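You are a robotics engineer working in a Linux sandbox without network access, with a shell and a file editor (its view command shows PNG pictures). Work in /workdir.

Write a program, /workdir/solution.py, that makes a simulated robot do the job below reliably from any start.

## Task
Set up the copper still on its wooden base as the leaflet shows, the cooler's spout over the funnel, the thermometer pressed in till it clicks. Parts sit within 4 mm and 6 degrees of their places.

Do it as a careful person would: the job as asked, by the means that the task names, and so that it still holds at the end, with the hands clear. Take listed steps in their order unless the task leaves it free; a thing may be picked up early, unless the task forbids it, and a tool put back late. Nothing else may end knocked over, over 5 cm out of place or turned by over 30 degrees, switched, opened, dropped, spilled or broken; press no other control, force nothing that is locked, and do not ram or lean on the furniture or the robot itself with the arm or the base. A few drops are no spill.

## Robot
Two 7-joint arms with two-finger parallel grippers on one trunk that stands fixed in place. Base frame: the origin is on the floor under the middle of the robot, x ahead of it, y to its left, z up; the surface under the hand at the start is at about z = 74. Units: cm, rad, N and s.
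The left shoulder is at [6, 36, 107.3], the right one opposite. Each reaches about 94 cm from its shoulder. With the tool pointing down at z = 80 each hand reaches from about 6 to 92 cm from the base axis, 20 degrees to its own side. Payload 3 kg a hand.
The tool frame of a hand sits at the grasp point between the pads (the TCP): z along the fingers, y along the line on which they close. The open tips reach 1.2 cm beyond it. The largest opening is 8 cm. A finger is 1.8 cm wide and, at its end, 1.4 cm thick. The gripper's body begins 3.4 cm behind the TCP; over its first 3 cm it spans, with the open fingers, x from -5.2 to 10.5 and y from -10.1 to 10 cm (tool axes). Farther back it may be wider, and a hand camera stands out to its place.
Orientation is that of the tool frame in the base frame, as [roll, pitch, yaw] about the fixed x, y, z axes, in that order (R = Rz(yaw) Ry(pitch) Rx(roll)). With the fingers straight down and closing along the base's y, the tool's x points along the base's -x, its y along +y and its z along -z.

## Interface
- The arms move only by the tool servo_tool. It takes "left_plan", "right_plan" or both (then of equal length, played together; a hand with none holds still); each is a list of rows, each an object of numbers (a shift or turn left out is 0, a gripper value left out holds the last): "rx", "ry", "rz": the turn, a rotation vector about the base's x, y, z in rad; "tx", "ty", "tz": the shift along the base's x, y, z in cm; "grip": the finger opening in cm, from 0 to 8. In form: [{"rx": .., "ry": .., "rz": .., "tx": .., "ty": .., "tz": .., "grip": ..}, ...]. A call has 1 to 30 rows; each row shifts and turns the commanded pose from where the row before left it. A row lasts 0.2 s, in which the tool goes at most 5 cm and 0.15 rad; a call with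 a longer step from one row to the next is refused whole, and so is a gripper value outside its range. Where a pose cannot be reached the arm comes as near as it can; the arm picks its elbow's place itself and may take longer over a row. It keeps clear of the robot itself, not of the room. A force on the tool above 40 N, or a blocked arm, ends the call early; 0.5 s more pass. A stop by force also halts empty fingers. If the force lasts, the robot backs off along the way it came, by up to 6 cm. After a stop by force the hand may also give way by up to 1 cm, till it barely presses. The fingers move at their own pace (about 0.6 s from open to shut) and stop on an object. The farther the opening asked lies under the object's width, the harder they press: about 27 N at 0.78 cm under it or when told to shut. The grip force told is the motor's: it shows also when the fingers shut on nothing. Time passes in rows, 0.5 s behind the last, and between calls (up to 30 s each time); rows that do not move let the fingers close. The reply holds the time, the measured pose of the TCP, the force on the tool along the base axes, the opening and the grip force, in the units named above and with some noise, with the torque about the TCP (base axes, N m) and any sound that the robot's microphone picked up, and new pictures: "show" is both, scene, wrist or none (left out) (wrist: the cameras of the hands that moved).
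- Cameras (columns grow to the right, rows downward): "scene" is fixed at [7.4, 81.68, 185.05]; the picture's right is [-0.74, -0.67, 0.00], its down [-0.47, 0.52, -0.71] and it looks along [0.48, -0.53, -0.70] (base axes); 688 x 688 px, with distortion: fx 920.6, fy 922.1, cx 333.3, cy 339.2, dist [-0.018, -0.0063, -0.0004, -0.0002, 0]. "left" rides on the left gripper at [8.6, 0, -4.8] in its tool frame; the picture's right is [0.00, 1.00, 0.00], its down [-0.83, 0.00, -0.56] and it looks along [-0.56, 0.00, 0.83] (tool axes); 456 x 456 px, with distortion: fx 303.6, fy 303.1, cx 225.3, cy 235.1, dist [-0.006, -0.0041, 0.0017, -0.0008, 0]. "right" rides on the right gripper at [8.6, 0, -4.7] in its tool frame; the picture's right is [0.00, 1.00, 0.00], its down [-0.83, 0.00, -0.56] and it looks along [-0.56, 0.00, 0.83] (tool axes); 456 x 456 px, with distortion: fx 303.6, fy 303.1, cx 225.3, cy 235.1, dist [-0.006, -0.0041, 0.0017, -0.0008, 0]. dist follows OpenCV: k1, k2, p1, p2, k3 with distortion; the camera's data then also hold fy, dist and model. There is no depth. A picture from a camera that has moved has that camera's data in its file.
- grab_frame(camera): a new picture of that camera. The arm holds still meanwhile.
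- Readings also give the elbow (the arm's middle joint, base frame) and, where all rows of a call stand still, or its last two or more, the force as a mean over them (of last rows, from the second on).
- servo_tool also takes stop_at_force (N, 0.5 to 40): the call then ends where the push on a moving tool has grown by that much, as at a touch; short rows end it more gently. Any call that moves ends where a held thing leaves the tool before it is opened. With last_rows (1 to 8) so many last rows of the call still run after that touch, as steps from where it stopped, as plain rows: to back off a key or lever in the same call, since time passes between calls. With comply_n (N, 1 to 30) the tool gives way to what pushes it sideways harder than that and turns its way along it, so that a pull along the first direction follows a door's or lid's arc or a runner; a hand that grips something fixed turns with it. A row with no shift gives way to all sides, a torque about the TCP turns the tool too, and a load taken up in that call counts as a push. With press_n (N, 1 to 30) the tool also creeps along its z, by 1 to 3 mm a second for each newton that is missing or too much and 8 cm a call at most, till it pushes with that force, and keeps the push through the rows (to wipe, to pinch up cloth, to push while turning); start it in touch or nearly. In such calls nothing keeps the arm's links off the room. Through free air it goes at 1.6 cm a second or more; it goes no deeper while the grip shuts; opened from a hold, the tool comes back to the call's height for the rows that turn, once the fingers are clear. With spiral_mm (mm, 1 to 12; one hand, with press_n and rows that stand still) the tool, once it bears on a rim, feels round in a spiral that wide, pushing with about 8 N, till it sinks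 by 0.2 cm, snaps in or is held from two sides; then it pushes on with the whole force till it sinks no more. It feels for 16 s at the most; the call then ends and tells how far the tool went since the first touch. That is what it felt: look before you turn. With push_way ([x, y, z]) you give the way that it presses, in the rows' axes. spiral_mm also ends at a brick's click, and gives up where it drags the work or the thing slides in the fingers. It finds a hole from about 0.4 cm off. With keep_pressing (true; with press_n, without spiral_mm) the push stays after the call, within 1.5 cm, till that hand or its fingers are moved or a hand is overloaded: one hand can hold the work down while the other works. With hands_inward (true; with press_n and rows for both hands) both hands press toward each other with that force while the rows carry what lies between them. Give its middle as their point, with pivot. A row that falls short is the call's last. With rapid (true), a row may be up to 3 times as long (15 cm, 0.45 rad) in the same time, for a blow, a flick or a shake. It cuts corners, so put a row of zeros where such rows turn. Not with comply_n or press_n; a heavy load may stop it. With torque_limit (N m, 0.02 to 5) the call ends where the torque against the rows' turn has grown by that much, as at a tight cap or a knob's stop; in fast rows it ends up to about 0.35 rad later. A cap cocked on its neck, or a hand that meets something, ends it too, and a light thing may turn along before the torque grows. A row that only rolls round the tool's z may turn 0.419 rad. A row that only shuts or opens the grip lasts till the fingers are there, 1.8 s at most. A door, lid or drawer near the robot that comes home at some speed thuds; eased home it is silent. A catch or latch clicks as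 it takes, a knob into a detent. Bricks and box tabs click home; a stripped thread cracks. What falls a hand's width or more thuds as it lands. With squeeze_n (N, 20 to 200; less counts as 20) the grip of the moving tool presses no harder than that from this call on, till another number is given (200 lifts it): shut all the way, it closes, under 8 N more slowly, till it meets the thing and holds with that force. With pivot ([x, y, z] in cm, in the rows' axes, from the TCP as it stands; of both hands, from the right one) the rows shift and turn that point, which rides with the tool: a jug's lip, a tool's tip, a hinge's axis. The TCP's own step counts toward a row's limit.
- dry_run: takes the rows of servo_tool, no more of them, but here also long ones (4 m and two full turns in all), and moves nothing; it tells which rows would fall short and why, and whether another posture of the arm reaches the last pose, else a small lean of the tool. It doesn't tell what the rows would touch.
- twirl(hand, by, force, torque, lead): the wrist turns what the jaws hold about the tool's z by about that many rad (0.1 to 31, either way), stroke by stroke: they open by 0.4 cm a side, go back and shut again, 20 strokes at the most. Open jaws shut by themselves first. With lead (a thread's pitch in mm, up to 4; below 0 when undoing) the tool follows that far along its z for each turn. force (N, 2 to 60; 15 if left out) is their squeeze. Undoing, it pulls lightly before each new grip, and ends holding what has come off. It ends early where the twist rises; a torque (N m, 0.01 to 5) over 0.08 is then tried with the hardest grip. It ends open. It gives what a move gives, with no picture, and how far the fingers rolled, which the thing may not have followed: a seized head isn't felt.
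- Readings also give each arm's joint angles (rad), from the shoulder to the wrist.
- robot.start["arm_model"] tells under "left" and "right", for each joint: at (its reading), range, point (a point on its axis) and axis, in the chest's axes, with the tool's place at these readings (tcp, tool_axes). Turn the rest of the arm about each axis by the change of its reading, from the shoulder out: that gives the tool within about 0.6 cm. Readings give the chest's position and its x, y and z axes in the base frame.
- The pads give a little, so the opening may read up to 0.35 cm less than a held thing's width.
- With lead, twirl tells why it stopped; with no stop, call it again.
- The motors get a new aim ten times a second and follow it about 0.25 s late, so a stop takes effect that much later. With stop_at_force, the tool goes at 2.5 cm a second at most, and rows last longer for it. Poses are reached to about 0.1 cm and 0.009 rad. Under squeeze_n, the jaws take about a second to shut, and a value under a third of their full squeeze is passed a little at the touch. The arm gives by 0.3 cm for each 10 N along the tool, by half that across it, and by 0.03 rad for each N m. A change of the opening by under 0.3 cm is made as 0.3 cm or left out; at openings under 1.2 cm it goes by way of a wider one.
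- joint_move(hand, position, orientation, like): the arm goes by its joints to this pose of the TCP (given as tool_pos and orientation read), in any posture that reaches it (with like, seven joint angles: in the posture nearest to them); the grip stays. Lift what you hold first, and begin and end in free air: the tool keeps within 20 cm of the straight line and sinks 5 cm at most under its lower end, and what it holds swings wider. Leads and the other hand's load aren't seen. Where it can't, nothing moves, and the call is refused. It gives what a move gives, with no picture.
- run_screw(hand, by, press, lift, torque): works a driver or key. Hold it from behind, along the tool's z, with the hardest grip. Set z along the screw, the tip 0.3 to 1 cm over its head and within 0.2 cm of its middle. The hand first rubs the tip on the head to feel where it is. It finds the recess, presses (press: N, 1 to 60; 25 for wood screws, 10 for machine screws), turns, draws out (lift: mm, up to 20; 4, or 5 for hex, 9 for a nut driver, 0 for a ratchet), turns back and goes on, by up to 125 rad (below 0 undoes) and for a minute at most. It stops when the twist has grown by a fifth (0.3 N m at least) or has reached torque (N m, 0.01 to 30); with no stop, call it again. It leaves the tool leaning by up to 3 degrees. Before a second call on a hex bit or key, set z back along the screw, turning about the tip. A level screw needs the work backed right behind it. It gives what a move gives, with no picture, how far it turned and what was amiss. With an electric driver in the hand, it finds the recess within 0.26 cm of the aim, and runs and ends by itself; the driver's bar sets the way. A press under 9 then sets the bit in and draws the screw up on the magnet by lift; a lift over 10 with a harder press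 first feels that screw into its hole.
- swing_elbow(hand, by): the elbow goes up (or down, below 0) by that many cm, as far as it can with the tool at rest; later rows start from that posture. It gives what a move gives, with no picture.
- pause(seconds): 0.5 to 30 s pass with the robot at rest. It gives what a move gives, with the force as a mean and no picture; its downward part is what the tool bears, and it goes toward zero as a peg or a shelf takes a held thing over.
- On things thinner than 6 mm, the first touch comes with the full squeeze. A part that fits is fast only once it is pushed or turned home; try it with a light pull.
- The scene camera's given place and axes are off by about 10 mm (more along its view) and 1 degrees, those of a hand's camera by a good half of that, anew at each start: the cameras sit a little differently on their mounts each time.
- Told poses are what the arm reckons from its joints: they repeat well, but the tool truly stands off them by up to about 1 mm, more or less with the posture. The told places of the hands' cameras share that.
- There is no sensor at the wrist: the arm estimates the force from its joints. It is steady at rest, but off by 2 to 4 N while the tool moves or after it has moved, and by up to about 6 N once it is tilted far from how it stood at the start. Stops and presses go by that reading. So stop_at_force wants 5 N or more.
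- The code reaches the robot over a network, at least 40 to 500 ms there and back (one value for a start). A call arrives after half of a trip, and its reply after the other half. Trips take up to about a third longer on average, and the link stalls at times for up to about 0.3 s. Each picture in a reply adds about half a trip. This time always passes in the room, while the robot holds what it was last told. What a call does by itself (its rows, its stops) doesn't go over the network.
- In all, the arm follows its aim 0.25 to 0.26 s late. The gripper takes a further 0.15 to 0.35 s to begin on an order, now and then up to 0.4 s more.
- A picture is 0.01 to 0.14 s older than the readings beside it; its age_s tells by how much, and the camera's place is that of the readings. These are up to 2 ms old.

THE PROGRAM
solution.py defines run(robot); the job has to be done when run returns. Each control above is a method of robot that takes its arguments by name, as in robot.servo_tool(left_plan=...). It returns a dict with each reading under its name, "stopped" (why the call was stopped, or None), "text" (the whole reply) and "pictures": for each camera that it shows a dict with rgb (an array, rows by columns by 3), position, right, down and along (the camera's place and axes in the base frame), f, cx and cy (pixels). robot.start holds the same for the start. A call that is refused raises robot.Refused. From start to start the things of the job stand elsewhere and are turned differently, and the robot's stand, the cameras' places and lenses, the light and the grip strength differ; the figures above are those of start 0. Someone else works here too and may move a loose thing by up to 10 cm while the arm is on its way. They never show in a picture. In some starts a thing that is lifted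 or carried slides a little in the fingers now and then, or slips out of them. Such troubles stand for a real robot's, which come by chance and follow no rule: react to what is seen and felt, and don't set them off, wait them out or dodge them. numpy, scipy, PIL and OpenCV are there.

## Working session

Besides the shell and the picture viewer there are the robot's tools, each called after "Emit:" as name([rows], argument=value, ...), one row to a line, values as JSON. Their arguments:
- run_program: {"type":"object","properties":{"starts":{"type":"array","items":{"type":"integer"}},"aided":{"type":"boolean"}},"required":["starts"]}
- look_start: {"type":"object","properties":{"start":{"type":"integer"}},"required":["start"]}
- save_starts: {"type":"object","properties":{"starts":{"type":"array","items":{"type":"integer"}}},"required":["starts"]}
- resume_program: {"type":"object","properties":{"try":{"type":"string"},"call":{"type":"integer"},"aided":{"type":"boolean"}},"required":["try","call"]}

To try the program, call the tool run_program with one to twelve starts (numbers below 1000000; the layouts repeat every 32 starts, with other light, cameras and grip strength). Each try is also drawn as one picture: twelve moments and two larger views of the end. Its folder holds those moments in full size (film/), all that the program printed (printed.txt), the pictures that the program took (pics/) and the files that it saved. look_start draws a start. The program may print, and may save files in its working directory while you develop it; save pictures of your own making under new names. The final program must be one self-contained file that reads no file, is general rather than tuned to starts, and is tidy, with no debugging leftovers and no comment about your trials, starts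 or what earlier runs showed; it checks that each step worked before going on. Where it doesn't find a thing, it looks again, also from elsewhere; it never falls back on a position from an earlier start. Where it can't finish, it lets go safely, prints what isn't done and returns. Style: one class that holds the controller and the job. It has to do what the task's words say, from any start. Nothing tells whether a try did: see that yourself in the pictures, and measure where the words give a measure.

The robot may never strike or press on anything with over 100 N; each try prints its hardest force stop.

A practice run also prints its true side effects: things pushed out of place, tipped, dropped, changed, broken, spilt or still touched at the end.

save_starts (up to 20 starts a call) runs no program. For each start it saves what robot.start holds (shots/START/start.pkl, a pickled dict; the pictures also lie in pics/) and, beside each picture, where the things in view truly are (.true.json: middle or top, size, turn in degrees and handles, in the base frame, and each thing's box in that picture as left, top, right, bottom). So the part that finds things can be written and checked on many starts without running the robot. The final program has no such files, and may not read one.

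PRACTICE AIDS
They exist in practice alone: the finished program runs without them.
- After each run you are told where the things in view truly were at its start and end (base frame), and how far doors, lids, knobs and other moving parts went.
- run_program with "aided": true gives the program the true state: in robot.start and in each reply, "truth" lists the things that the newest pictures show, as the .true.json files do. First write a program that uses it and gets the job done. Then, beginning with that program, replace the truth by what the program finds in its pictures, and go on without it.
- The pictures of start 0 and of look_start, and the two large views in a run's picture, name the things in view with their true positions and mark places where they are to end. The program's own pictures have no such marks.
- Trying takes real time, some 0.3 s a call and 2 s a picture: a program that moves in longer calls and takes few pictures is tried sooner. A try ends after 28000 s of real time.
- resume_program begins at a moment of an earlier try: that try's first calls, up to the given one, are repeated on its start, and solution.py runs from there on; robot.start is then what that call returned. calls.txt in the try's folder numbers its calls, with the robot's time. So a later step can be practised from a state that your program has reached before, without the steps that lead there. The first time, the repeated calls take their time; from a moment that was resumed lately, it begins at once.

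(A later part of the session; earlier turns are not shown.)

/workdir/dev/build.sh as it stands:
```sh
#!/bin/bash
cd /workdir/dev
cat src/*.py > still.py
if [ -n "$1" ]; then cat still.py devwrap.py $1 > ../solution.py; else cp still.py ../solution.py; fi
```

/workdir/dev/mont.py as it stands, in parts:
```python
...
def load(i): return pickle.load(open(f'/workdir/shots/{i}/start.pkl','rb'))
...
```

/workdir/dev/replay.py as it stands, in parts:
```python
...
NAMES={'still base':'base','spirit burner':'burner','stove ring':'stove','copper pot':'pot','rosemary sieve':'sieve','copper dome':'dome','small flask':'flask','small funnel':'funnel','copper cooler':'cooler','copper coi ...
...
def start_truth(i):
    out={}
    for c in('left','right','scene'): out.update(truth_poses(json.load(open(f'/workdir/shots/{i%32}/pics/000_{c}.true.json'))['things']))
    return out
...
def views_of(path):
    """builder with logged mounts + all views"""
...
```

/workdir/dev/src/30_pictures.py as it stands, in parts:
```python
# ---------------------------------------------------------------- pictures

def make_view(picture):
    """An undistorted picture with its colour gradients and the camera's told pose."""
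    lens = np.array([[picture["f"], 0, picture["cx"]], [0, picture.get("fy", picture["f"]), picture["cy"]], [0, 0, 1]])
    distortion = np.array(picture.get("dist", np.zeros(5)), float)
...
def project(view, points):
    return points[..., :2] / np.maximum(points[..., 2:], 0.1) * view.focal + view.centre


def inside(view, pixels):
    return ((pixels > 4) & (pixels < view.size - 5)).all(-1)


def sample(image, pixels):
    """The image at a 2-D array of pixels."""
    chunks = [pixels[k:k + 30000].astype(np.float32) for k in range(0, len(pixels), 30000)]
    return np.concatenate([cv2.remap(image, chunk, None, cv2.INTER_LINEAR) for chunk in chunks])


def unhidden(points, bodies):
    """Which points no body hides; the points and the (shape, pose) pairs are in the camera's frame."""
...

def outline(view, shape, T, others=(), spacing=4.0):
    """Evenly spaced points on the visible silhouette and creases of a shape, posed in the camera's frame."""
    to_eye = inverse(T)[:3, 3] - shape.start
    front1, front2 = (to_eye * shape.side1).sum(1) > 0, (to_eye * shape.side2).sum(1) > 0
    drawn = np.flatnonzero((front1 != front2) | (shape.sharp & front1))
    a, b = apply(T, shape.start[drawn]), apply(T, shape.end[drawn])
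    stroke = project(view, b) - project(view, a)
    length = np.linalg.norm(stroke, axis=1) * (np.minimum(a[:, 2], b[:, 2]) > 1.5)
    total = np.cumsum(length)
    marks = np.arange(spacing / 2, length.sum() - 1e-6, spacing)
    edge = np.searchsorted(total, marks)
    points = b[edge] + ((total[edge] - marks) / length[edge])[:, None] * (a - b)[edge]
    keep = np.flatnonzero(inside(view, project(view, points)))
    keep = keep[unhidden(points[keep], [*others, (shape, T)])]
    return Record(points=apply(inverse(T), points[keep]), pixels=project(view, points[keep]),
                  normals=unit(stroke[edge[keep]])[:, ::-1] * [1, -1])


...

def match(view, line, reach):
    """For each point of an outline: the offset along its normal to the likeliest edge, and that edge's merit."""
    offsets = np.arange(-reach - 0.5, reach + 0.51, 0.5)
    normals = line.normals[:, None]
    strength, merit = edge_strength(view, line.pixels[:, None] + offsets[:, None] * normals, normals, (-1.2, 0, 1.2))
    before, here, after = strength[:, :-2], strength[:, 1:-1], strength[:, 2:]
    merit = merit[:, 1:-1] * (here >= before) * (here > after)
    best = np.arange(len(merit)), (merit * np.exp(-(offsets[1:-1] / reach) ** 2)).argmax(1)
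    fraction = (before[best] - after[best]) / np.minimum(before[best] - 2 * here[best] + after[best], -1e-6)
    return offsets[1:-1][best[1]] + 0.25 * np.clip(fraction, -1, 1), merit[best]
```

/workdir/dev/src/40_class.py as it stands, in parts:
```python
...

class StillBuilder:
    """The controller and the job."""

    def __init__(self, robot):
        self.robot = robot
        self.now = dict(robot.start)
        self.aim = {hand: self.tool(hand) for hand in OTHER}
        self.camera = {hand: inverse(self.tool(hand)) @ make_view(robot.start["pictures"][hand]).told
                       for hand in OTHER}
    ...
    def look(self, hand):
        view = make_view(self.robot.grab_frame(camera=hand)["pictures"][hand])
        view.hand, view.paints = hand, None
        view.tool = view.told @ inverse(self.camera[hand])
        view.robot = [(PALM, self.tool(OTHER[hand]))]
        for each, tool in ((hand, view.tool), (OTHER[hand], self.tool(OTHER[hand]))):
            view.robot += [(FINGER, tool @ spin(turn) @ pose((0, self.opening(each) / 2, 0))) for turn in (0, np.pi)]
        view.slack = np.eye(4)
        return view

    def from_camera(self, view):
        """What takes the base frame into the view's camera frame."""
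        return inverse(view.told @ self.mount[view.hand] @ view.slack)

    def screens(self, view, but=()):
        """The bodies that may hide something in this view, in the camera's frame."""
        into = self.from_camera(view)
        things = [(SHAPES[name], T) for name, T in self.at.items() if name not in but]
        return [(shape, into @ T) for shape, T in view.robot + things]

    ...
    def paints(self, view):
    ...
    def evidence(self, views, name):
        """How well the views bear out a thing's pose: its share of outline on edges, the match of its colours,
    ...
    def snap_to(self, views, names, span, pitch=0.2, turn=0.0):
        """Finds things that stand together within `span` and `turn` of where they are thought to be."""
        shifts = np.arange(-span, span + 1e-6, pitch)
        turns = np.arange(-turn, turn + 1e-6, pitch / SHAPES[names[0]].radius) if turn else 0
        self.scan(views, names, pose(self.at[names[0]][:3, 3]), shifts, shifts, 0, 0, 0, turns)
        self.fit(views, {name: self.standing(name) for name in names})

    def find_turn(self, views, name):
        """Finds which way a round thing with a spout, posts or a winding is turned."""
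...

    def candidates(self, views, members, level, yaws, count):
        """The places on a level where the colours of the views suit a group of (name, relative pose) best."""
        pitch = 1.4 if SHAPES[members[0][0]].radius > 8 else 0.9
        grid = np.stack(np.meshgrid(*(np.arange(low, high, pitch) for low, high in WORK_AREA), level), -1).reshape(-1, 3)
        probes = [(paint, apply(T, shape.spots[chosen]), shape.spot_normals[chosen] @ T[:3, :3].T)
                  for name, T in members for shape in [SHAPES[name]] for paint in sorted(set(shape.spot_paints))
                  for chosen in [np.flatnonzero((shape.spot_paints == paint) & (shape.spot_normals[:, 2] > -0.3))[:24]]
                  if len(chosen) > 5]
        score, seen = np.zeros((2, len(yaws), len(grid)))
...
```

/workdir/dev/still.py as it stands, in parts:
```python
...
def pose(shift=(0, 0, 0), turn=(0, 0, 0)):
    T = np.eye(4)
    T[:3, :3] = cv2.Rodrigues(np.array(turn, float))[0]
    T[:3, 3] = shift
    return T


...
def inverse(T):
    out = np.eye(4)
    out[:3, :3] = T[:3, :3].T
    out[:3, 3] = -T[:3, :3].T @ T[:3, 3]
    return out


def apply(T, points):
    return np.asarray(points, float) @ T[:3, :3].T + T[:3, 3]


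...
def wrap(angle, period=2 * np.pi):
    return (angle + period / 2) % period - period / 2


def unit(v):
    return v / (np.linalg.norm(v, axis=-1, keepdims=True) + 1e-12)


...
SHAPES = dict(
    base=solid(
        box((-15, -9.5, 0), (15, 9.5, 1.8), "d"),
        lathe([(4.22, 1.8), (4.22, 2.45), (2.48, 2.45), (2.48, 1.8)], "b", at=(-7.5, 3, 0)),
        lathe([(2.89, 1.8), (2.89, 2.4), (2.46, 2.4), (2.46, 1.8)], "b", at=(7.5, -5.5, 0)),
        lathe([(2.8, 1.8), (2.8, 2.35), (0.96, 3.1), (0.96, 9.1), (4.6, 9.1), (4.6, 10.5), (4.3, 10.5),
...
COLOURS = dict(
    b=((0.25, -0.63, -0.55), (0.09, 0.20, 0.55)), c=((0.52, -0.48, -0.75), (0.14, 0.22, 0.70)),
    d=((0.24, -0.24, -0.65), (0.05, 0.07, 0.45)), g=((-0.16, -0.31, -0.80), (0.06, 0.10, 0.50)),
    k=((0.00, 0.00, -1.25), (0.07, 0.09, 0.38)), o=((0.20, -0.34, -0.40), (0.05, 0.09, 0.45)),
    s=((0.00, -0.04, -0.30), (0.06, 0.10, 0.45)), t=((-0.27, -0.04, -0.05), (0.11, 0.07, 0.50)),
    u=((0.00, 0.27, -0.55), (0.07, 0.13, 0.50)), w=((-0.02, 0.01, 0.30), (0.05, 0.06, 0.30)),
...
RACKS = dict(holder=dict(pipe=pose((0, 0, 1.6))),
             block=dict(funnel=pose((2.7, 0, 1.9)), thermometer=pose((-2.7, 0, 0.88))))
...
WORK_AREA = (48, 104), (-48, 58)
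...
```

View /workdir/dev/o3.png

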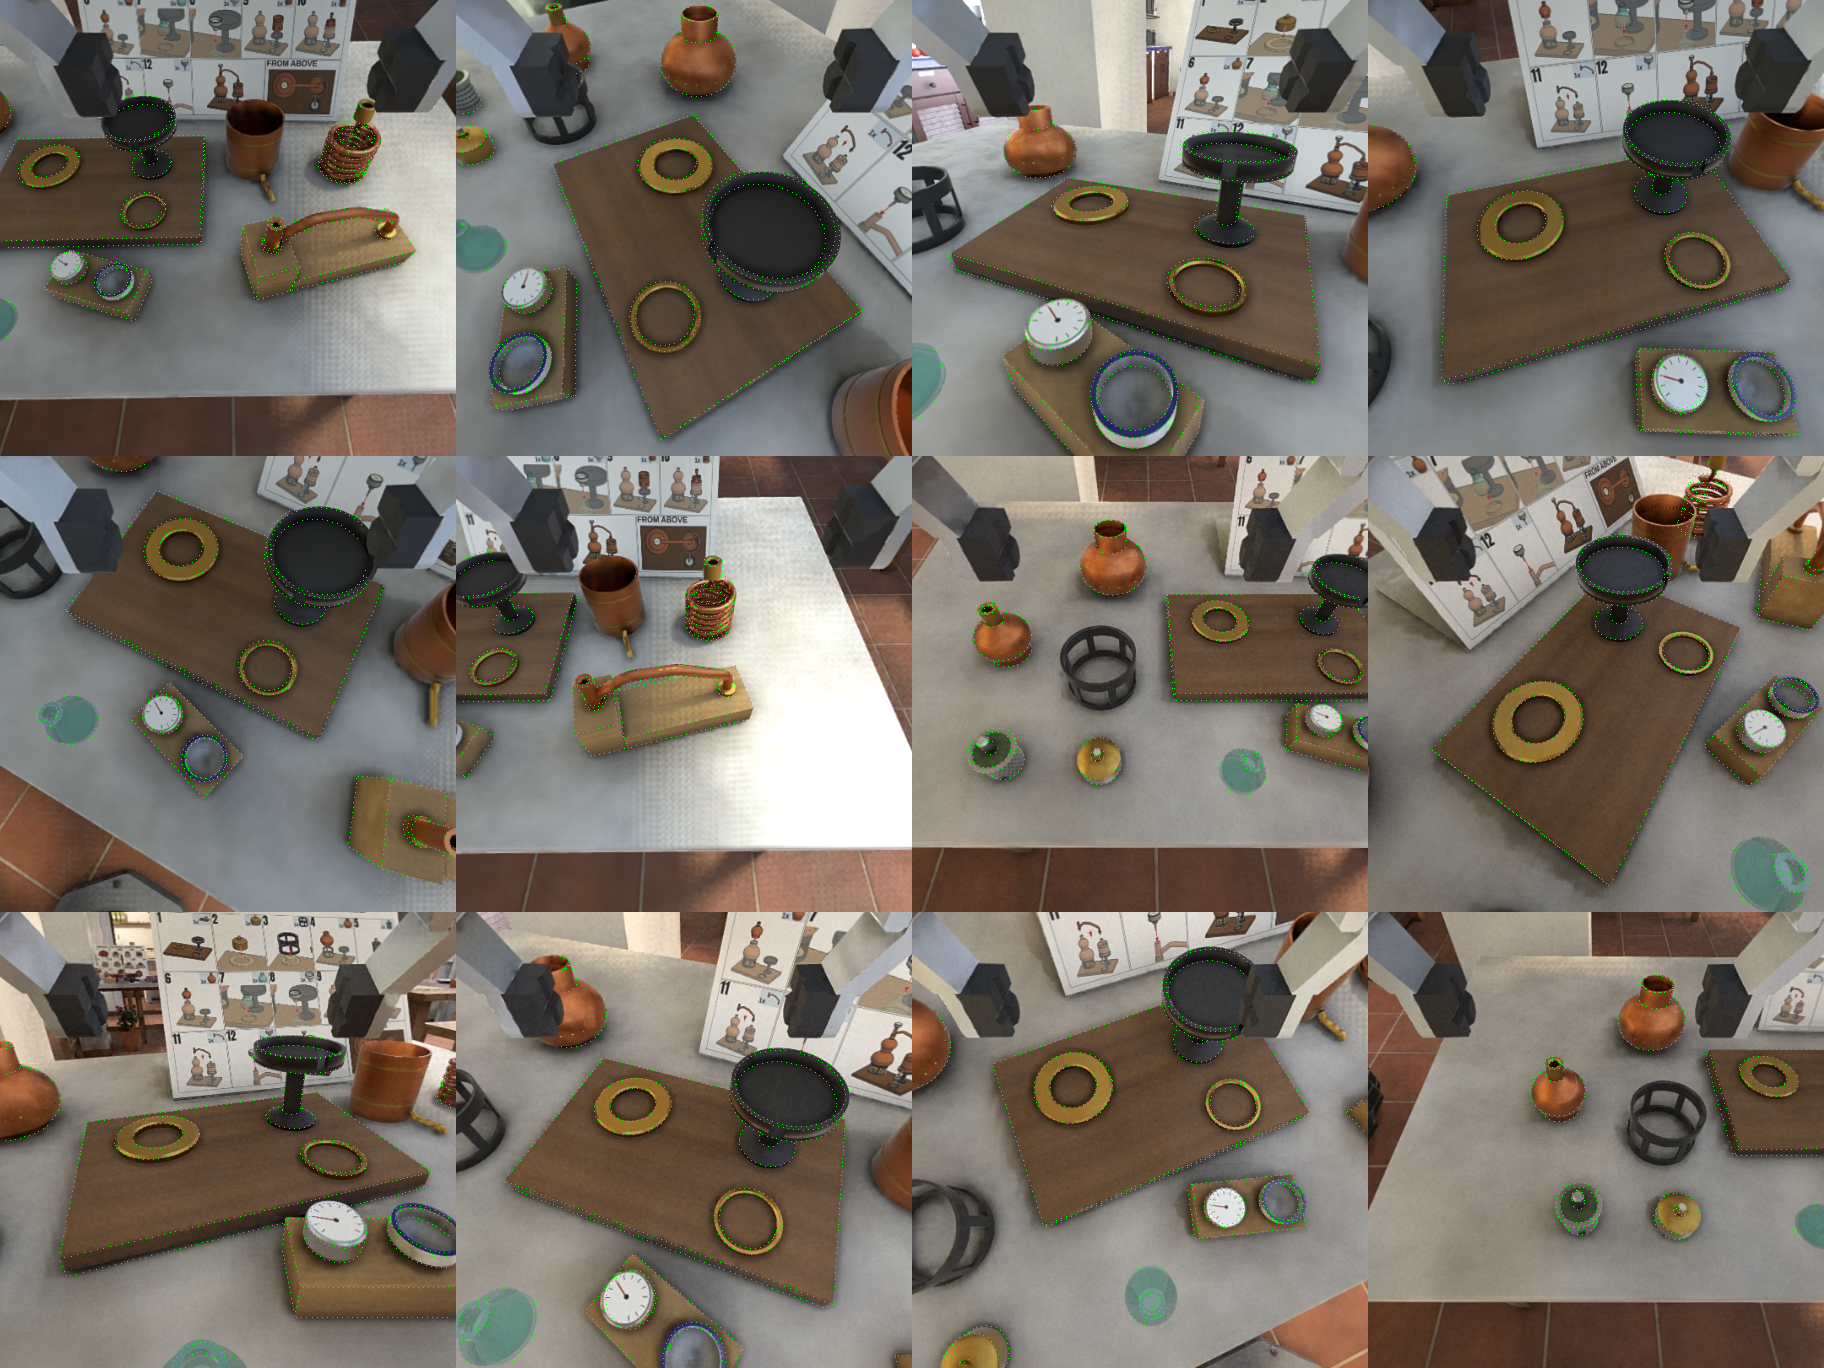

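View /workdir/dev/o15.png

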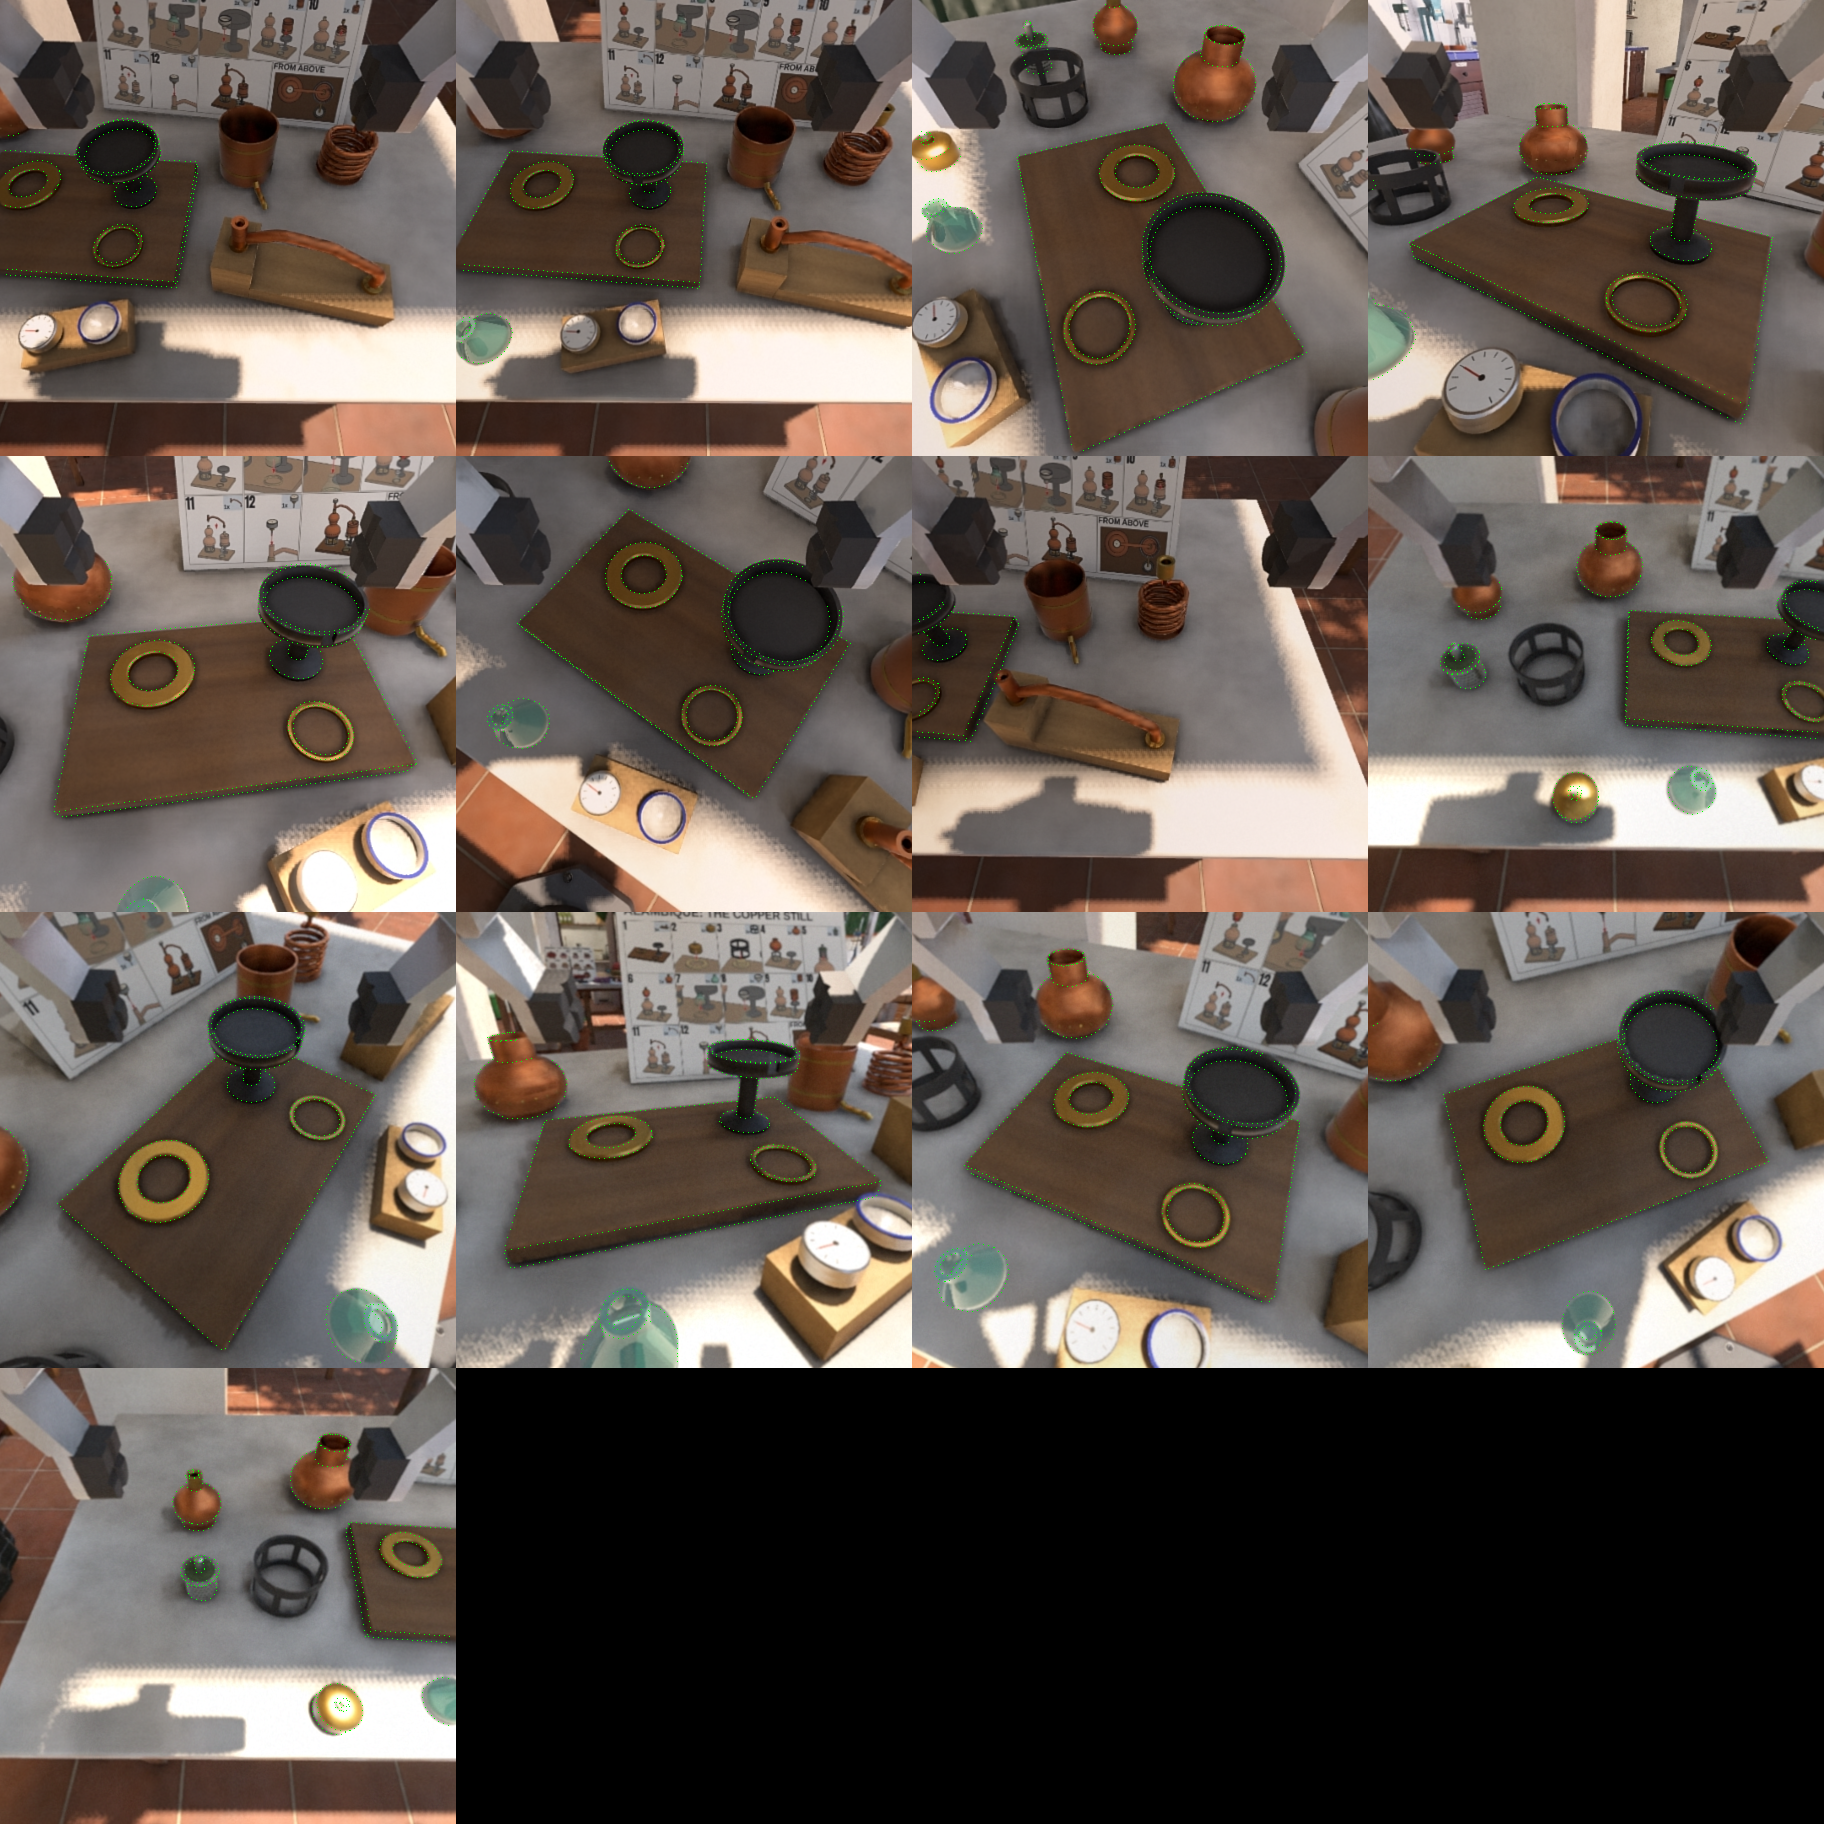

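```bash
cd /workdir/dev && python3 - <<'EOF'
import re
s=open('src/40_class.py').read()
a=s.index('    def candidates(self'); 
new='''    def cues(self, view):
        """A stack of maps, one for each edge direction and each paint, blank where known things are; the last map
        tells where it isn't blank."""
        free = np.ones(view.rgb.shape[:2], np.uint8)
        free[2:-2, 2:-2] = 0
        for shape, T in self.screens(view):
            faces = apply(T, shape.faces[((inverse(T)[:3, 3] - shape.faces[:, 0]) * shape.normals).sum(1) > 0])
            for corners in project(view, faces[faces[..., 2].min(1) > 1]).round().astype(np.int32):
                cv2.fillConvexPoly(free, corners, 1)
        free = 1 - cv2.dilate(free, np.ones((5, 5)))
        if view.edges is None:
            view.edges = edge_maps(view)
        return np.array([*view.edges, *self.paints(view).values(), np.ones_like(free)], np.float32) * free

    def candidates(self, views, members, yaws, count, pitch=0.6, tile=20):
        """The places on the table where edges and colours suit a group of (name, relative pose) best."""
        corner = np.array(WORK_AREA)[:, 0]
        tiles = np.ceil(np.ptp(WORK_AREA, axis=1) / (tile * pitch)).astype(int)
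        cells = (np.indices((tile, tile, 1)).reshape(3, -1).T - [(tile - 1) / 2, (tile - 1) / 2, 0]) * pitch
        middles = np.array([[*(corner + np.add(index, 0.5) * tile * pitch), self.table] for index in np.ndindex(*tiles)])
        sums = np.zeros((4, len(yaws), len(middles), len(cells)))
        for view in views:
            into, cues = self.from_camera(view), self.cues(view)
            for j, middle in enumerate(middles):
                places = apply(into, middle + cells)
                if not inside(view, project(view, places)).any():
                    continue
                shifts = np.float32(places - apply(into, middle))
                for k, yaw in enumerate(yaws):
                    points, kinds = map(np.concatenate, zip(*(
                        probes(view, SHAPES[name], into @ pose(middle, (0, 0, yaw)) @ T) for name, T in members)))
                    pixels = project(view, np.float32(points) + shifts[:, None]).round().astype(int)
                    column, row = np.clip(pixels, 0, view.size - 1).transpose(2, 0, 1)
                    sorts = np.float32([kinds < DIRECTIONS, kinds >= DIRECTIONS])
                    sums[:, k, j] += np.r_[sorts @ cues[kinds, row, column].T, sorts @ cues[-1, row, column].T]
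        edges, colour = sums[:2] / (sums[2:] + 25)
        score = (np.maximum(edges, 0) * (np.minimum(colour, 0.5) + 0.05)).reshape(len(yaws), -1)
        grid, found = (middles[:, None] + cells).reshape(-1, 3), []
        for _ in range(count):
            k, best = np.unravel_index(score.argmax(), score.shape)
            found.append(pose(grid[best], (0, 0, yaws[k])))
            self.cs.append(score[k, best])
            score[np.ix_(np.abs(wrap(yaws - yaws[k])) < 0.5, np.linalg.norm(grid - grid[best], axis=1) < 2)] = -1
        return found

    def search(self, views, name):
        """Looks for a thing, with what it holds, all over the table; tells whether it was found."""
        members = [(name, np.eye(4))] + [item for item in RACKS.get(name, {}).items() if item[0] not in self.done]
        names = [each for each, _ in members]
        for each in names:
            self.at.pop(each, None)
        swept = name in ("base", *RACKS)
        yaws = np.arange(-np.pi, np.pi, 1 / SHAPES[name].radius) if swept else np.zeros(1)
        best, places = 0, {}
        self.cs = []
        self.cands = self.candidates(views, members, yaws, count=3)
        for T in self.cands:
            self.at.update({each: T @ relative for each, relative in members})
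            self.snap_to(views, names, span=0.8, turn=0.08 * swept)
            for each in names:
                self.find_turn(views, each)
            proof = [self.evidence(views, each) for each in names]
            score = np.mean([p.edges * min(p.colour, 0.4) / 0.4 * min(p.count / 40, 1) for p in proof])
            if score > best:
                best, places = score, {each: self.at[each] for each in names}
            if score > 0.6:
                break
        for each in names:
            del self.at[each]
        self.score = best
        if best > 0.4:
            self.at.update(places)
        return best > 0.4
'''
s=s[:a]+new
s=s.replace("view.hand, view.paints = hand, None","view.hand, view.paints, view.edges = hand, None, None")
s=s.replace('''class StillBuilder:''','''def edge_maps(view):
    """For each direction: how much an edge that runs across it passes near a pixel, less the clutter there."""
    maps = []
    for angle in np.arange(DIRECTIONS) * np.pi / DIRECTIONS:
        merit = edge_merit(view.gx, view.gy, np.float32([np.cos(angle), np.sin(angle)]))[1]
        maps.append(cv2.GaussianBlur(cv2.dilate(merit, np.ones((5, 5))), (0, 0), 1.0))
    return maps - np.mean(maps, axis=0)


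def probes(view, shape, T):
    """Points of a shape, posed in the camera's frame, and for each the cue (edge direction or paint) due there."""
    points, normals = contour(view, shape, T, spacing=2.5 + 0.6 * shape.radius)
    direction = np.round(np.arctan2(normals[:, 1], normals[:, 0]) * DIRECTIONS / np.pi).astype(int) % DIRECTIONS
    spots = apply(T, shape.spots[:80])
    facing = (shape.spot_normals[:80] @ T[:3, :3].T * unit(spots)).sum(1) < -0.3
    paint = DIRECTIONS + np.searchsorted(list(COLOURS), shape.spot_paints[:80][facing])
    return np.r_[points, spots[facing]], np.r_[direction, paint]


class StillBuilder:''')
open('src/40_class.py','w').write(s)
s=open('src/30_pictures.py').read()
a=s.index('def outline(view'); b=s.index('def match(view')
s=s[:a]+'''def contour(view, shape, T, spacing):
    """Evenly spaced points on the silhouette and creases of a shape that is posed in the camera's frame, and the
    normals of these lines in the picture."""
    to_eye = inverse(T)[:3, 3] - shape.start
    front1, front2 = (to_eye * shape.side1).sum(1) > 0, (to_eye * shape.side2).sum(1) > 0
    drawn = np.flatnonzero((front1 != front2) | (shape.sharp & front1))
    a, b = apply(T, shape.start[drawn]), apply(T, shape.end[drawn])
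    stroke = project(view, b) - project(view, a)
    length = np.linalg.norm(stroke, axis=1) * (np.minimum(a[:, 2], b[:, 2]) > 1.5)
    total = np.cumsum(length)
    marks = np.arange(spacing / 2, length.sum() - 1e-6, spacing)
    edge = np.searchsorted(total, marks)
    points = b[edge] + ((total[edge] - marks) / length[edge])[:, None] * (a - b)[edge]
    return points, unit(stroke[edge])[:, ::-1] * [1, -1]


def outline(view, shape, T, others=(), spacing=4.0):
    """The part of the contour that shows in the picture; its points are in the shape's frame."""
    points, normals = contour(view, shape, T, spacing)
    keep = np.flatnonzero(inside(view, project(view, points)))
    keep = keep[unhidden(points[keep], [*others, (shape, T)])]
    return Record(points=apply(inverse(T), points[keep]), pixels=project(view, points[keep]), normals=normals[keep])


def edge_merit(gx, gy, normals):
    """How strong a colour gradient is along the normals, and how much (0 to 1) it looks like an edge across them."""
    nx, ny = normals[..., :1], normals[..., 1:]
    across = np.linalg.norm(gx * nx + gy * ny, axis=-1)
    merit = np.maximum(across - 1.5 * np.linalg.norm(gx * ny - gy * nx, axis=-1) - 0.4, 0)
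    return across, merit / (merit + 2)


def edge_strength(view, pixels, normals, smear=(0,)):
    normals = normals.astype(np.float32)
    gx, gy = (np.mean([sample(g, pixels + shift * normals[..., ::-1] * [1, -1]) for shift in smear], axis=0)
              for g in (view.gx, view.gy))
    return edge_merit(gx, gy, normals)


'''+s[b:]
s=s.replace('''# ---------------------------------------------------------------- pictures
''','''# ---------------------------------------------------------------- pictures

DIRECTIONS = 8

''')
open('src/30_pictures.py','w').write(s)
EOF
cat > t_search2.py <<'EOF'
from replay import *
for path in sys.argv[1:]:
    i=int(path.split('start')[1].strip('/')); b,V,log=views_of(path); AT=start_truth(i); b.at={}; b.table=74
    W=[v for v in V if v.told[2,3]-74>36]
    out=[];t=time.time()
    for n in ['base','pot','cooler','stove','holder','block','dome','coil','burner','sieve','flask']:
        t1=time.time(); ok=b.search(W,n)
        e=np.linalg.norm(b.at[n][:3,3]-AT[n][:3,3]) if ok else -1
        r=[np.linalg.norm(c[:3,3]-AT[n][:3,3])<1.3 for c in b.cands]; r=r.index(True) if any(r) else -1
        out.append(f"{n} {b.score:.2f} r{r} {b.cs[0]*100:.0f}/{b.cs[1]*100:.0f}"+(f' ERR{e:.1f}' if not 0<=e<.3 else '')+(f' {time.time()-t1:.0f}s' if time.time()-t1>3 else ''))
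    print(i,len(W),round(time.time()-t),', '.join(out),flush=True)
EOF
./build.sh; export OMP_NUM_THREADS=1; (python3 t_search2.py ../runs/007_start{3,9,14} &  python3 t_search2.py ../runs/007_start{15,25,28}; wait)
```

```text
Traceback (most recent call last):
  File "/workdir/dev/t_search2.py", line 7, in <module>
    t1=time.time(); ok=b.search(W,n)
                       ~~~~~~~~^^^^^
  File "/workdir/dev/still.py", line 724, in search
    self.snap_to(views, names, span=0.8, turn=0.08 * swept)
    ~~~~~~~~~~~~^^^^^^^^^^^^^^^^^^^^^^^^^^^^^^^^^^^^^^^^^^^
  File "/workdir/dev/still.py", line 650, in snap_to
    self.fit(views, {name: self.standing(name) for name in names})
    ~~~~~~~~^^^^^^^^^^^^^^^^^^^^^^^^^^^^^^^^^^^^^^^^^^^^^^^^^^^^^^
  File "/workdir/dev/still.py", line 600, in fit
    names, hand = list(freedom), views[0].hand
                                 ~~~~~^^^
IndexError: list index out of range
Traceback (most recent call last):
  File "/workdir/dev/t_search2.py", line 7, in <module>
    t1=time.time(); ok=b.search(W,n)
                       ~~~~~~~~^^^^^
  File "/workdir/dev/still.py", line 724, in search
    self.snap_to(views, names, span=0.8, turn=0.08 * swept)
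    ~~~~~~~~~~~~^^^^^^^^^^^^^^^^^^^^^^^^^^^^^^^^^^^^^^^^^^^
  File "/workdir/dev/still.py", line 650, in snap_to
    self.fit(views, {name: self.standing(name) for name in names})
    ~~~~~~~~^^^^^^^^^^^^^^^^^^^^^^^^^^^^^^^^^^^^^^^^^^^^^^^^^^^^^^
  File "/workdir/dev/still.py", line 600, in fit
    names, hand = list(freedom), views[0].hand
                                 ~~~~~^^^
IndexError: list index out of range
```

```bash
cd /workdir/dev && sed -i 's/W=\[v for v in V if v.told\[2,3\]-74>36\]/W=[v for v in V if abs(v.told[2,3]-74-42*.8268)<.6 and abs(v.tool[0,0]+1)<1e-3]/' t_search2.py; wc -l still.py; export OMP_NUM_THREADS=1; (python3 t_search2.py ../runs/007_start{3,9,14} &  python3 t_search2.py ../runs/007_start{15,25,28}; wait)
```

```text
802 still.py
3 4 122 base 0.84 r0 20/9 61s, pot 0.88 r0 15/4, cooler 0.86 r0 12/7, stove 0.64 r0 14/5, holder 0.79 r0 14/6 34s, block 0.86 r0 14/11 23s, dome 0.85 r0 14/8, coil 0.63 r0 10/6, burner 0.86 r0 13/2, sieve 0.84 r0 13/6, flask 0.69 r0 12/2
15 5 158 base 0.75 r0 19/7 76s, pot 0.78 r0 14/4, cooler 0.77 r0 14/8, stove 0.59 r0 14/5, holder 0.84 r0 14/7 45s, block 0.73 r1 11/11 31s, dome 0.86 r0 12/10, coil 0.65 r0 11/7 ERR0.3, burner 0.62 r0 10/2, sieve 0.61 r0 11/5, flask 0.82 r0 9/1
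9 4 104 base 0.78 r0 18/9 57s, pot 0.72 r0 15/4, cooler 0.79 r0 11/4, stove 0.67 r0 14/4, holder 0.82 r0 14/7 27s, block 0.80 r0 16/10 16s, dome 0.86 r0 15/5, coil 0.65 r0 9/5 ERR0.5, burner 0.82 r0 14/2, sieve 0.87 r0 15/5, flask 0.72 r0 9/2
25 4 93 base 0.83 r0 21/10 48s, pot 0.73 r0 15/5, cooler 0.84 r0 13/7, stove 0.63 r0 14/5, holder 0.87 r0 16/8 24s, block 0.88 r0 18/13 16s, dome 0.87 r0 13/9, coil 0.60 r0 11/8 ERR0.4, burner 0.76 r0 11/2, sieve 0.82 r0 15/5, flask 0.67 r0 11/1
28 4 90 base 0.77 r0 19/9 37s, pot 0.66 r0 11/4, cooler 0.68 r0 13/7, stove 0.58 r0 12/3, holder 0.78 r0 13/8 24s, block 0.77 r0 15/13 22s, dome 0.79 r0 13/8, coil 0.59 r0 11/6 4s, burner 0.73 r0 11/2, sieve 0.72 r0 9/5, flask 0.79 r0 10/1
14 7 181 base 0.73 r0 14/5 70s, pot 0.75 r0 14/4, cooler 0.65 r0 13/7, stove 0.60 r0 12/4, holder 0.66 r0 9/5 57s, block 0.78 r0 12/8 42s, dome 0.81 r0 13/6, coil 0.58 r0 8/5 6s, burner 0.81 r0 12/2, sieve 0.73 r0 12/5, flask 0.70 r0 13/2
```

```bash
cd /workdir/dev && python3 - <<'EOF'
s=open('src/40_class.py').read()
a=s.index('    def candidates(self'); b=s.index('    def search(self')
new='''    def candidates(self, views, members, yaws, count, pitch=0.6):
        """The places on the table where edges and colours suit a group of (name, relative pose) best."""
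        grid = np.stack(np.meshgrid(*(np.arange(*ends, pitch) for ends in WORK_AREA), self.table), -1).reshape(-1, 3)
        cues, first = [self.cues(view) for view in views], SHAPES[members[0][0]]
        main = DIRECTIONS + np.argmax([(first.spot_paints == paint).sum() for paint in COLOURS])
        painted = np.zeros(len(grid), bool)
        for view, maps in zip(views, cues):
            pixels = project(view, apply(self.from_camera(view), grid + [0, 0, 2]))
            painted |= sample(cv2.blur(maps[main], (int(7 * first.radius),) * 2), pixels[:, None])[:, 0] > 0.06
        grid = grid[painted]
        tiles = np.floor(grid[:, 0] / 12) + 100 * np.floor(grid[:, 1] / 12)
        sums = np.zeros((4, len(yaws), len(grid)))
        for view, maps in zip(views, cues):
            into = self.from_camera(view)
            places = apply(into, grid)
            for tile in set(tiles[inside(view, project(view, places))]):
                cells = np.flatnonzero(tiles == tile)
                shifts = np.float32(places[cells] - places[cells].mean(0))[:, None]
                for k, yaw in enumerate(yaws):
                    points, kinds = map(np.concatenate, zip(*(
                        probes(view, SHAPES[name], into @ pose(grid[cells].mean(0), (0, 0, yaw)) @ T)
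                        for name, T in members)))
                    pixels = project(view, np.float32(points) + shifts).round().astype(int)
                    column, row = np.clip(pixels, 0, view.size - 1).transpose(2, 0, 1)
                    sorts = np.float32([kinds < DIRECTIONS, kinds >= DIRECTIONS])
                    sums[:, k, cells] += np.r_[sorts @ maps[kinds, row, column].T, sorts @ maps[-1, row, column].T]
        edges, colour = sums[:2] / (sums[2:] + 25)
        score, found = np.maximum(edges, 0) * (np.minimum(colour, 0.5) + 0.05), []
        while len(found) < count and score.max(initial=0) > 0.02:
            k, best = np.unravel_index(score.argmax(), score.shape)
            found.append(pose(grid[best], (0, 0, yaws[k])))
            self.cs.append(score[k, best])
            score[np.ix_(np.abs(wrap(yaws - yaws[k])) < 0.5, np.linalg.norm(grid - grid[best], axis=1) < 2)] = 0
        return found

'''
s=s[:a]+new+s[b:]
s=s.replace('''            if score > 0.6:
                break
''','')
open('src/40_class.py','w').write(s)
EOF
sed -i 's/{b.cs\[0\]\*100:.0f}\/{b.cs\[1\]\*100:.0f}/{np.int32(np.array(b.cs)*100)}/' t_search2.py
./build.sh; export OMP_NUM_THREADS=1; (python3 t_search2.py ../runs/007_start{3,14} &  python3 t_search2.py ../runs/007_start{15,28}; wait)
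```

```text
3 4 64 base 0.84 r0 [20  8  8] 45s, pot 0.88 r0 [14  4  4], cooler 0.86 r0 [11  6  4], stove 0.64 r0 [15  3  2], holder 0.79 r0 [12  6  5] 8s, block 0.85 r0 [15 10 10] 4s, dome 0.85 r0 [13  6  5], coil 0.55 r0 [10  7  4] ERR0.5 4s, burner 0.86 r0 [12], sieve 0.84 r0 [15  5  4], flask 0.68 r0 [11]
15 5 81 base 0.75 r0 [18  7  6] 58s, pot 0.78 r0 [13  4  3], cooler 0.77 r0 [12  8  4], stove 0.59 r0 [13  2  2], holder 0.84 r0 [13  7  7] 11s, block 0.73 r0 [11  9  7] 4s, dome 0.87 r0 [11  9  8], coil 0.64 r0 [11  7  5] ERR0.3 4s, burner 0.62 r0 [8], sieve 0.61 r0 [11  5  4], flask 0.82 r0 [10]
28 4 55 base 0.77 r0 [18  9  8] 39s, pot 0.66 r0 [12  3  3], cooler 0.68 r0 [13  6  4], stove 0.58 r0 [11  3  3], holder 0.78 r0 [14  7  7] 6s, block 0.77 r0 [15 13 12], dome 0.80 r0 [11  8  7], coil 0.55 r0 [11  6  4] 4s, burner 0.73 r0 [11], sieve 0.71 r0 [11  5  4], flask 0.79 r0 [9]
14 7 134 base 0.73 r0 [13  5  4] 81s, pot 0.75 r0 [16  4  3], cooler 0.65 r0 [12  6  4], stove 0.60 r0 [12  3  3], holder 0.67 r0 [8 5 5] 24s, block 0.78 r0 [13  8  7] 16s, dome 0.81 r0 [14  5  5], coil 0.56 r0 [8 4 4] 8s, burner 0.83 r0 [12], sieve 0.73 r0 [12  5  3], flask 0.70 r0 [11]
```

```bash
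cd /workdir/dev && python3 - <<'EOF'
import cv2,glob,numpy as np
fs=sorted(glob.glob('../runs/005_start3/pics/*_right.png'))
print(len(fs))
from replay import *
import pickle
L=pickle.load(open('../runs/005_start3/log.pkl','rb')); print(type(L), L.keys() if isinstance(L,dict) else len(L))
EOF
cat zoom.py lsheet.py; ls ../runs/004_start0/pics | head -30
```

```text
23
<class 'list'> 52
import sys,cv2,numpy as np,pickle
L=pickle.load(open(sys.argv[1],'rb')); cols=int(sys.argv[2]); items=eval(sys.argv[3]); S=int(sys.argv[4]) if len(sys.argv)>4 else 480
ims=[]
for i,x,y,r in items:
    im=L[i]['pic']['rgb'][::-1,::-1,::-1].copy()
    im=cv2.getRectSubPix(im,(2*r,2*r),(x-.5,y-.5)); im=cv2.resize(im,(S,S),interpolation=cv2.INTER_CUBIC)
    im=(255*(im/255.)**0.8).astype(np.uint8)
    cv2.putText(im,f"{i} {L[i]['tag']}",(5,18),0,0.55,(0,255,255),1); ims.append(im)
while len(ims)%cols: ims.append(np.zeros_like(ims[0]))
cv2.imwrite('/workdir/dev/o.png',np.vstack([np.hstack(ims[i:i+cols]) for i in range(0,len(ims),cols)]))
import sys,cv2,numpy as np,pickle
L=pickle.load(open(sys.argv[1],'rb')); cols=int(sys.argv[2]); sc=float(sys.argv[3]); idx=eval(sys.argv[4]); crop=int(sys.argv[5]) if len(sys.argv)>5 else 0
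ims=[]
for i in idx:
    if i>=len(L): continue
    im=L[i]['pic']['rgb'][::-1,::-1,::-1].copy()
    if crop: im=im[crop:-crop,crop:-crop]
    im=cv2.resize(im,None,fx=sc,fy=sc,interpolation=cv2.INTER_CUBIC if sc>1 else cv2.INTER_AREA)
    cv2.putText(im,f"{i} {L[i]['tag']}",(5,18),0,0.55,(0,255,255),1); ims.append(im)
while len(ims)%cols: ims.append(np.zeros_like(ims[0]))
cv2.imwrite('/workdir/dev/o.png',np.vstack([np.hstack(ims[i:i+cols]) for i in range(0,len(ims),cols)]))
000_left.json
000_left.png
000_right.json
000_right.png
000_scene.json
000_scene.png
002_right.json
002_right.png
003_right.json
003_right.png
005_right.json
005_right.png
007_right.json
007_right.png
010_right.json
010_right.png
012_right.json
012_right.png
014_right.json
014_right.png
016_right.json
016_right.png
```

```bash
cd /workdir/dev && python3 - <<'EOF'
from replay import *
for i in range(32):
    AT=start_truth(i); th=[t for c in('scene','left','right') for t in json.load(open(f'/workdir/shots/{i}/pics/000_{c}.true.json'))['things'] if t['name'] not in NAMES]
    t=th[0]; L=pose([*t['centre'][:2],74],[0,0,np.radians(t['yaw'])])
    c=apply(L,[[-21,-9.65,0],[21,-9.65,0]])
    far={n:apply(AT[n],SHAPES[n].spots) for n in('base','cooler','coil') if n in AT}
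    gap={n:round(float((-9.65-apply(inverse(L),p)[:,1]).min()),1) for n,p in far.items()}
    print(i,t['name'] if i==0 else '',t['size'],t['yaw'],c[:,:2].ravel(),'farx',round(max(p[:,0].max() for p in far.values()),1),gap)
EOF
```

```text
Traceback (most recent call last):
  File "<stdin>", line 4, in <module>
IndexError: list index out of range
```

```bash
cd /workdir/dev && grep -l -i leaflet ../shots/*/pics/*.json | head -3; python3 -c "
import json
d=json.load(open('/workdir/shots/0/pics/000_scene.true.json')); print(d.keys()); print([t['name'] for t in d['things']])"; grep -il leaflet -r ../runs/*/printed.txt; python3 - <<'EOF'
import pickle,glob
for f in glob.glob('/workdir/runs/*/log.pkl'):
    L=pickle.load(open(f,'rb'))
    if isinstance(L,dict): print(f,[t['name'] for t in L['start'].get('truth',[])])
EOF
```

```text
../shots/16/pics/000_left.true.json
../shots/16/pics/000_right.true.json
../shots/16/pics/000_scene.true.json
dict_keys(['time_s', 'things'])
['still base', 'spirit burner', 'stove ring', 'copper pot', 'rosemary sieve', 'copper dome', 'small flask', 'small funnel', 'copper cooler', 'copper coil', 'swan neck pipe', 'thermometer', 'pipe holder', 'drilled block']
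/workdir/runs/007_start25/log.pkl []
/workdir/runs/007_start9/log.pkl []
/workdir/runs/007_start14/log.pkl []
/workdir/runs/007_start3/log.pkl []
/workdir/runs/007_start15/log.pkl []
/workdir/runs/007_start28/log.pkl []
```

```bash
cd /workdir/dev && python3 - <<'EOF'
from replay import *
for i in range(32):
    AT=start_truth(i); th=[t for c in('scene','left','right') for t in json.load(open(f'/workdir/shots/{i}/pics/000_{c}.true.json'))['things'] if t['name'] not in NAMES]
    if not th: continue
    t=th[0]; L=pose([*t['centre'][:2],74],[0,0,np.radians(t['yaw'])])
    c=apply(L,[[-21,-9.65,0],[21,-9.65,0]])
    far={n:apply(AT[n],SHAPES[n].spots) for n in('base','cooler','coil') if n in AT}
    gap={n:round(float((-9.65-apply(inverse(L),p)[:,1]).min()),1) for n,p in far.items()}
    print(i,t['name'],t['size'],t['yaw'],c[:,:2].ravel(),'farx',round(max(p[:,0].max() for p in far.values()),1),gap)
EOF
```

```text
4 leaflet [42.0, 19.3, 26.5] -96.0 [ 96.    -1.81  91.61 -43.58] farx 89.2 {'base': 8.7, 'cooler': 5.1, 'coil': 4.7}
16 leaflet [42.0, 19.3, 26.5] -91.0 [ 97.52   0.57  96.78 -41.43] farx 87.3 {'base': 10.6, 'cooler': 11.7, 'coil': 16.7}
```

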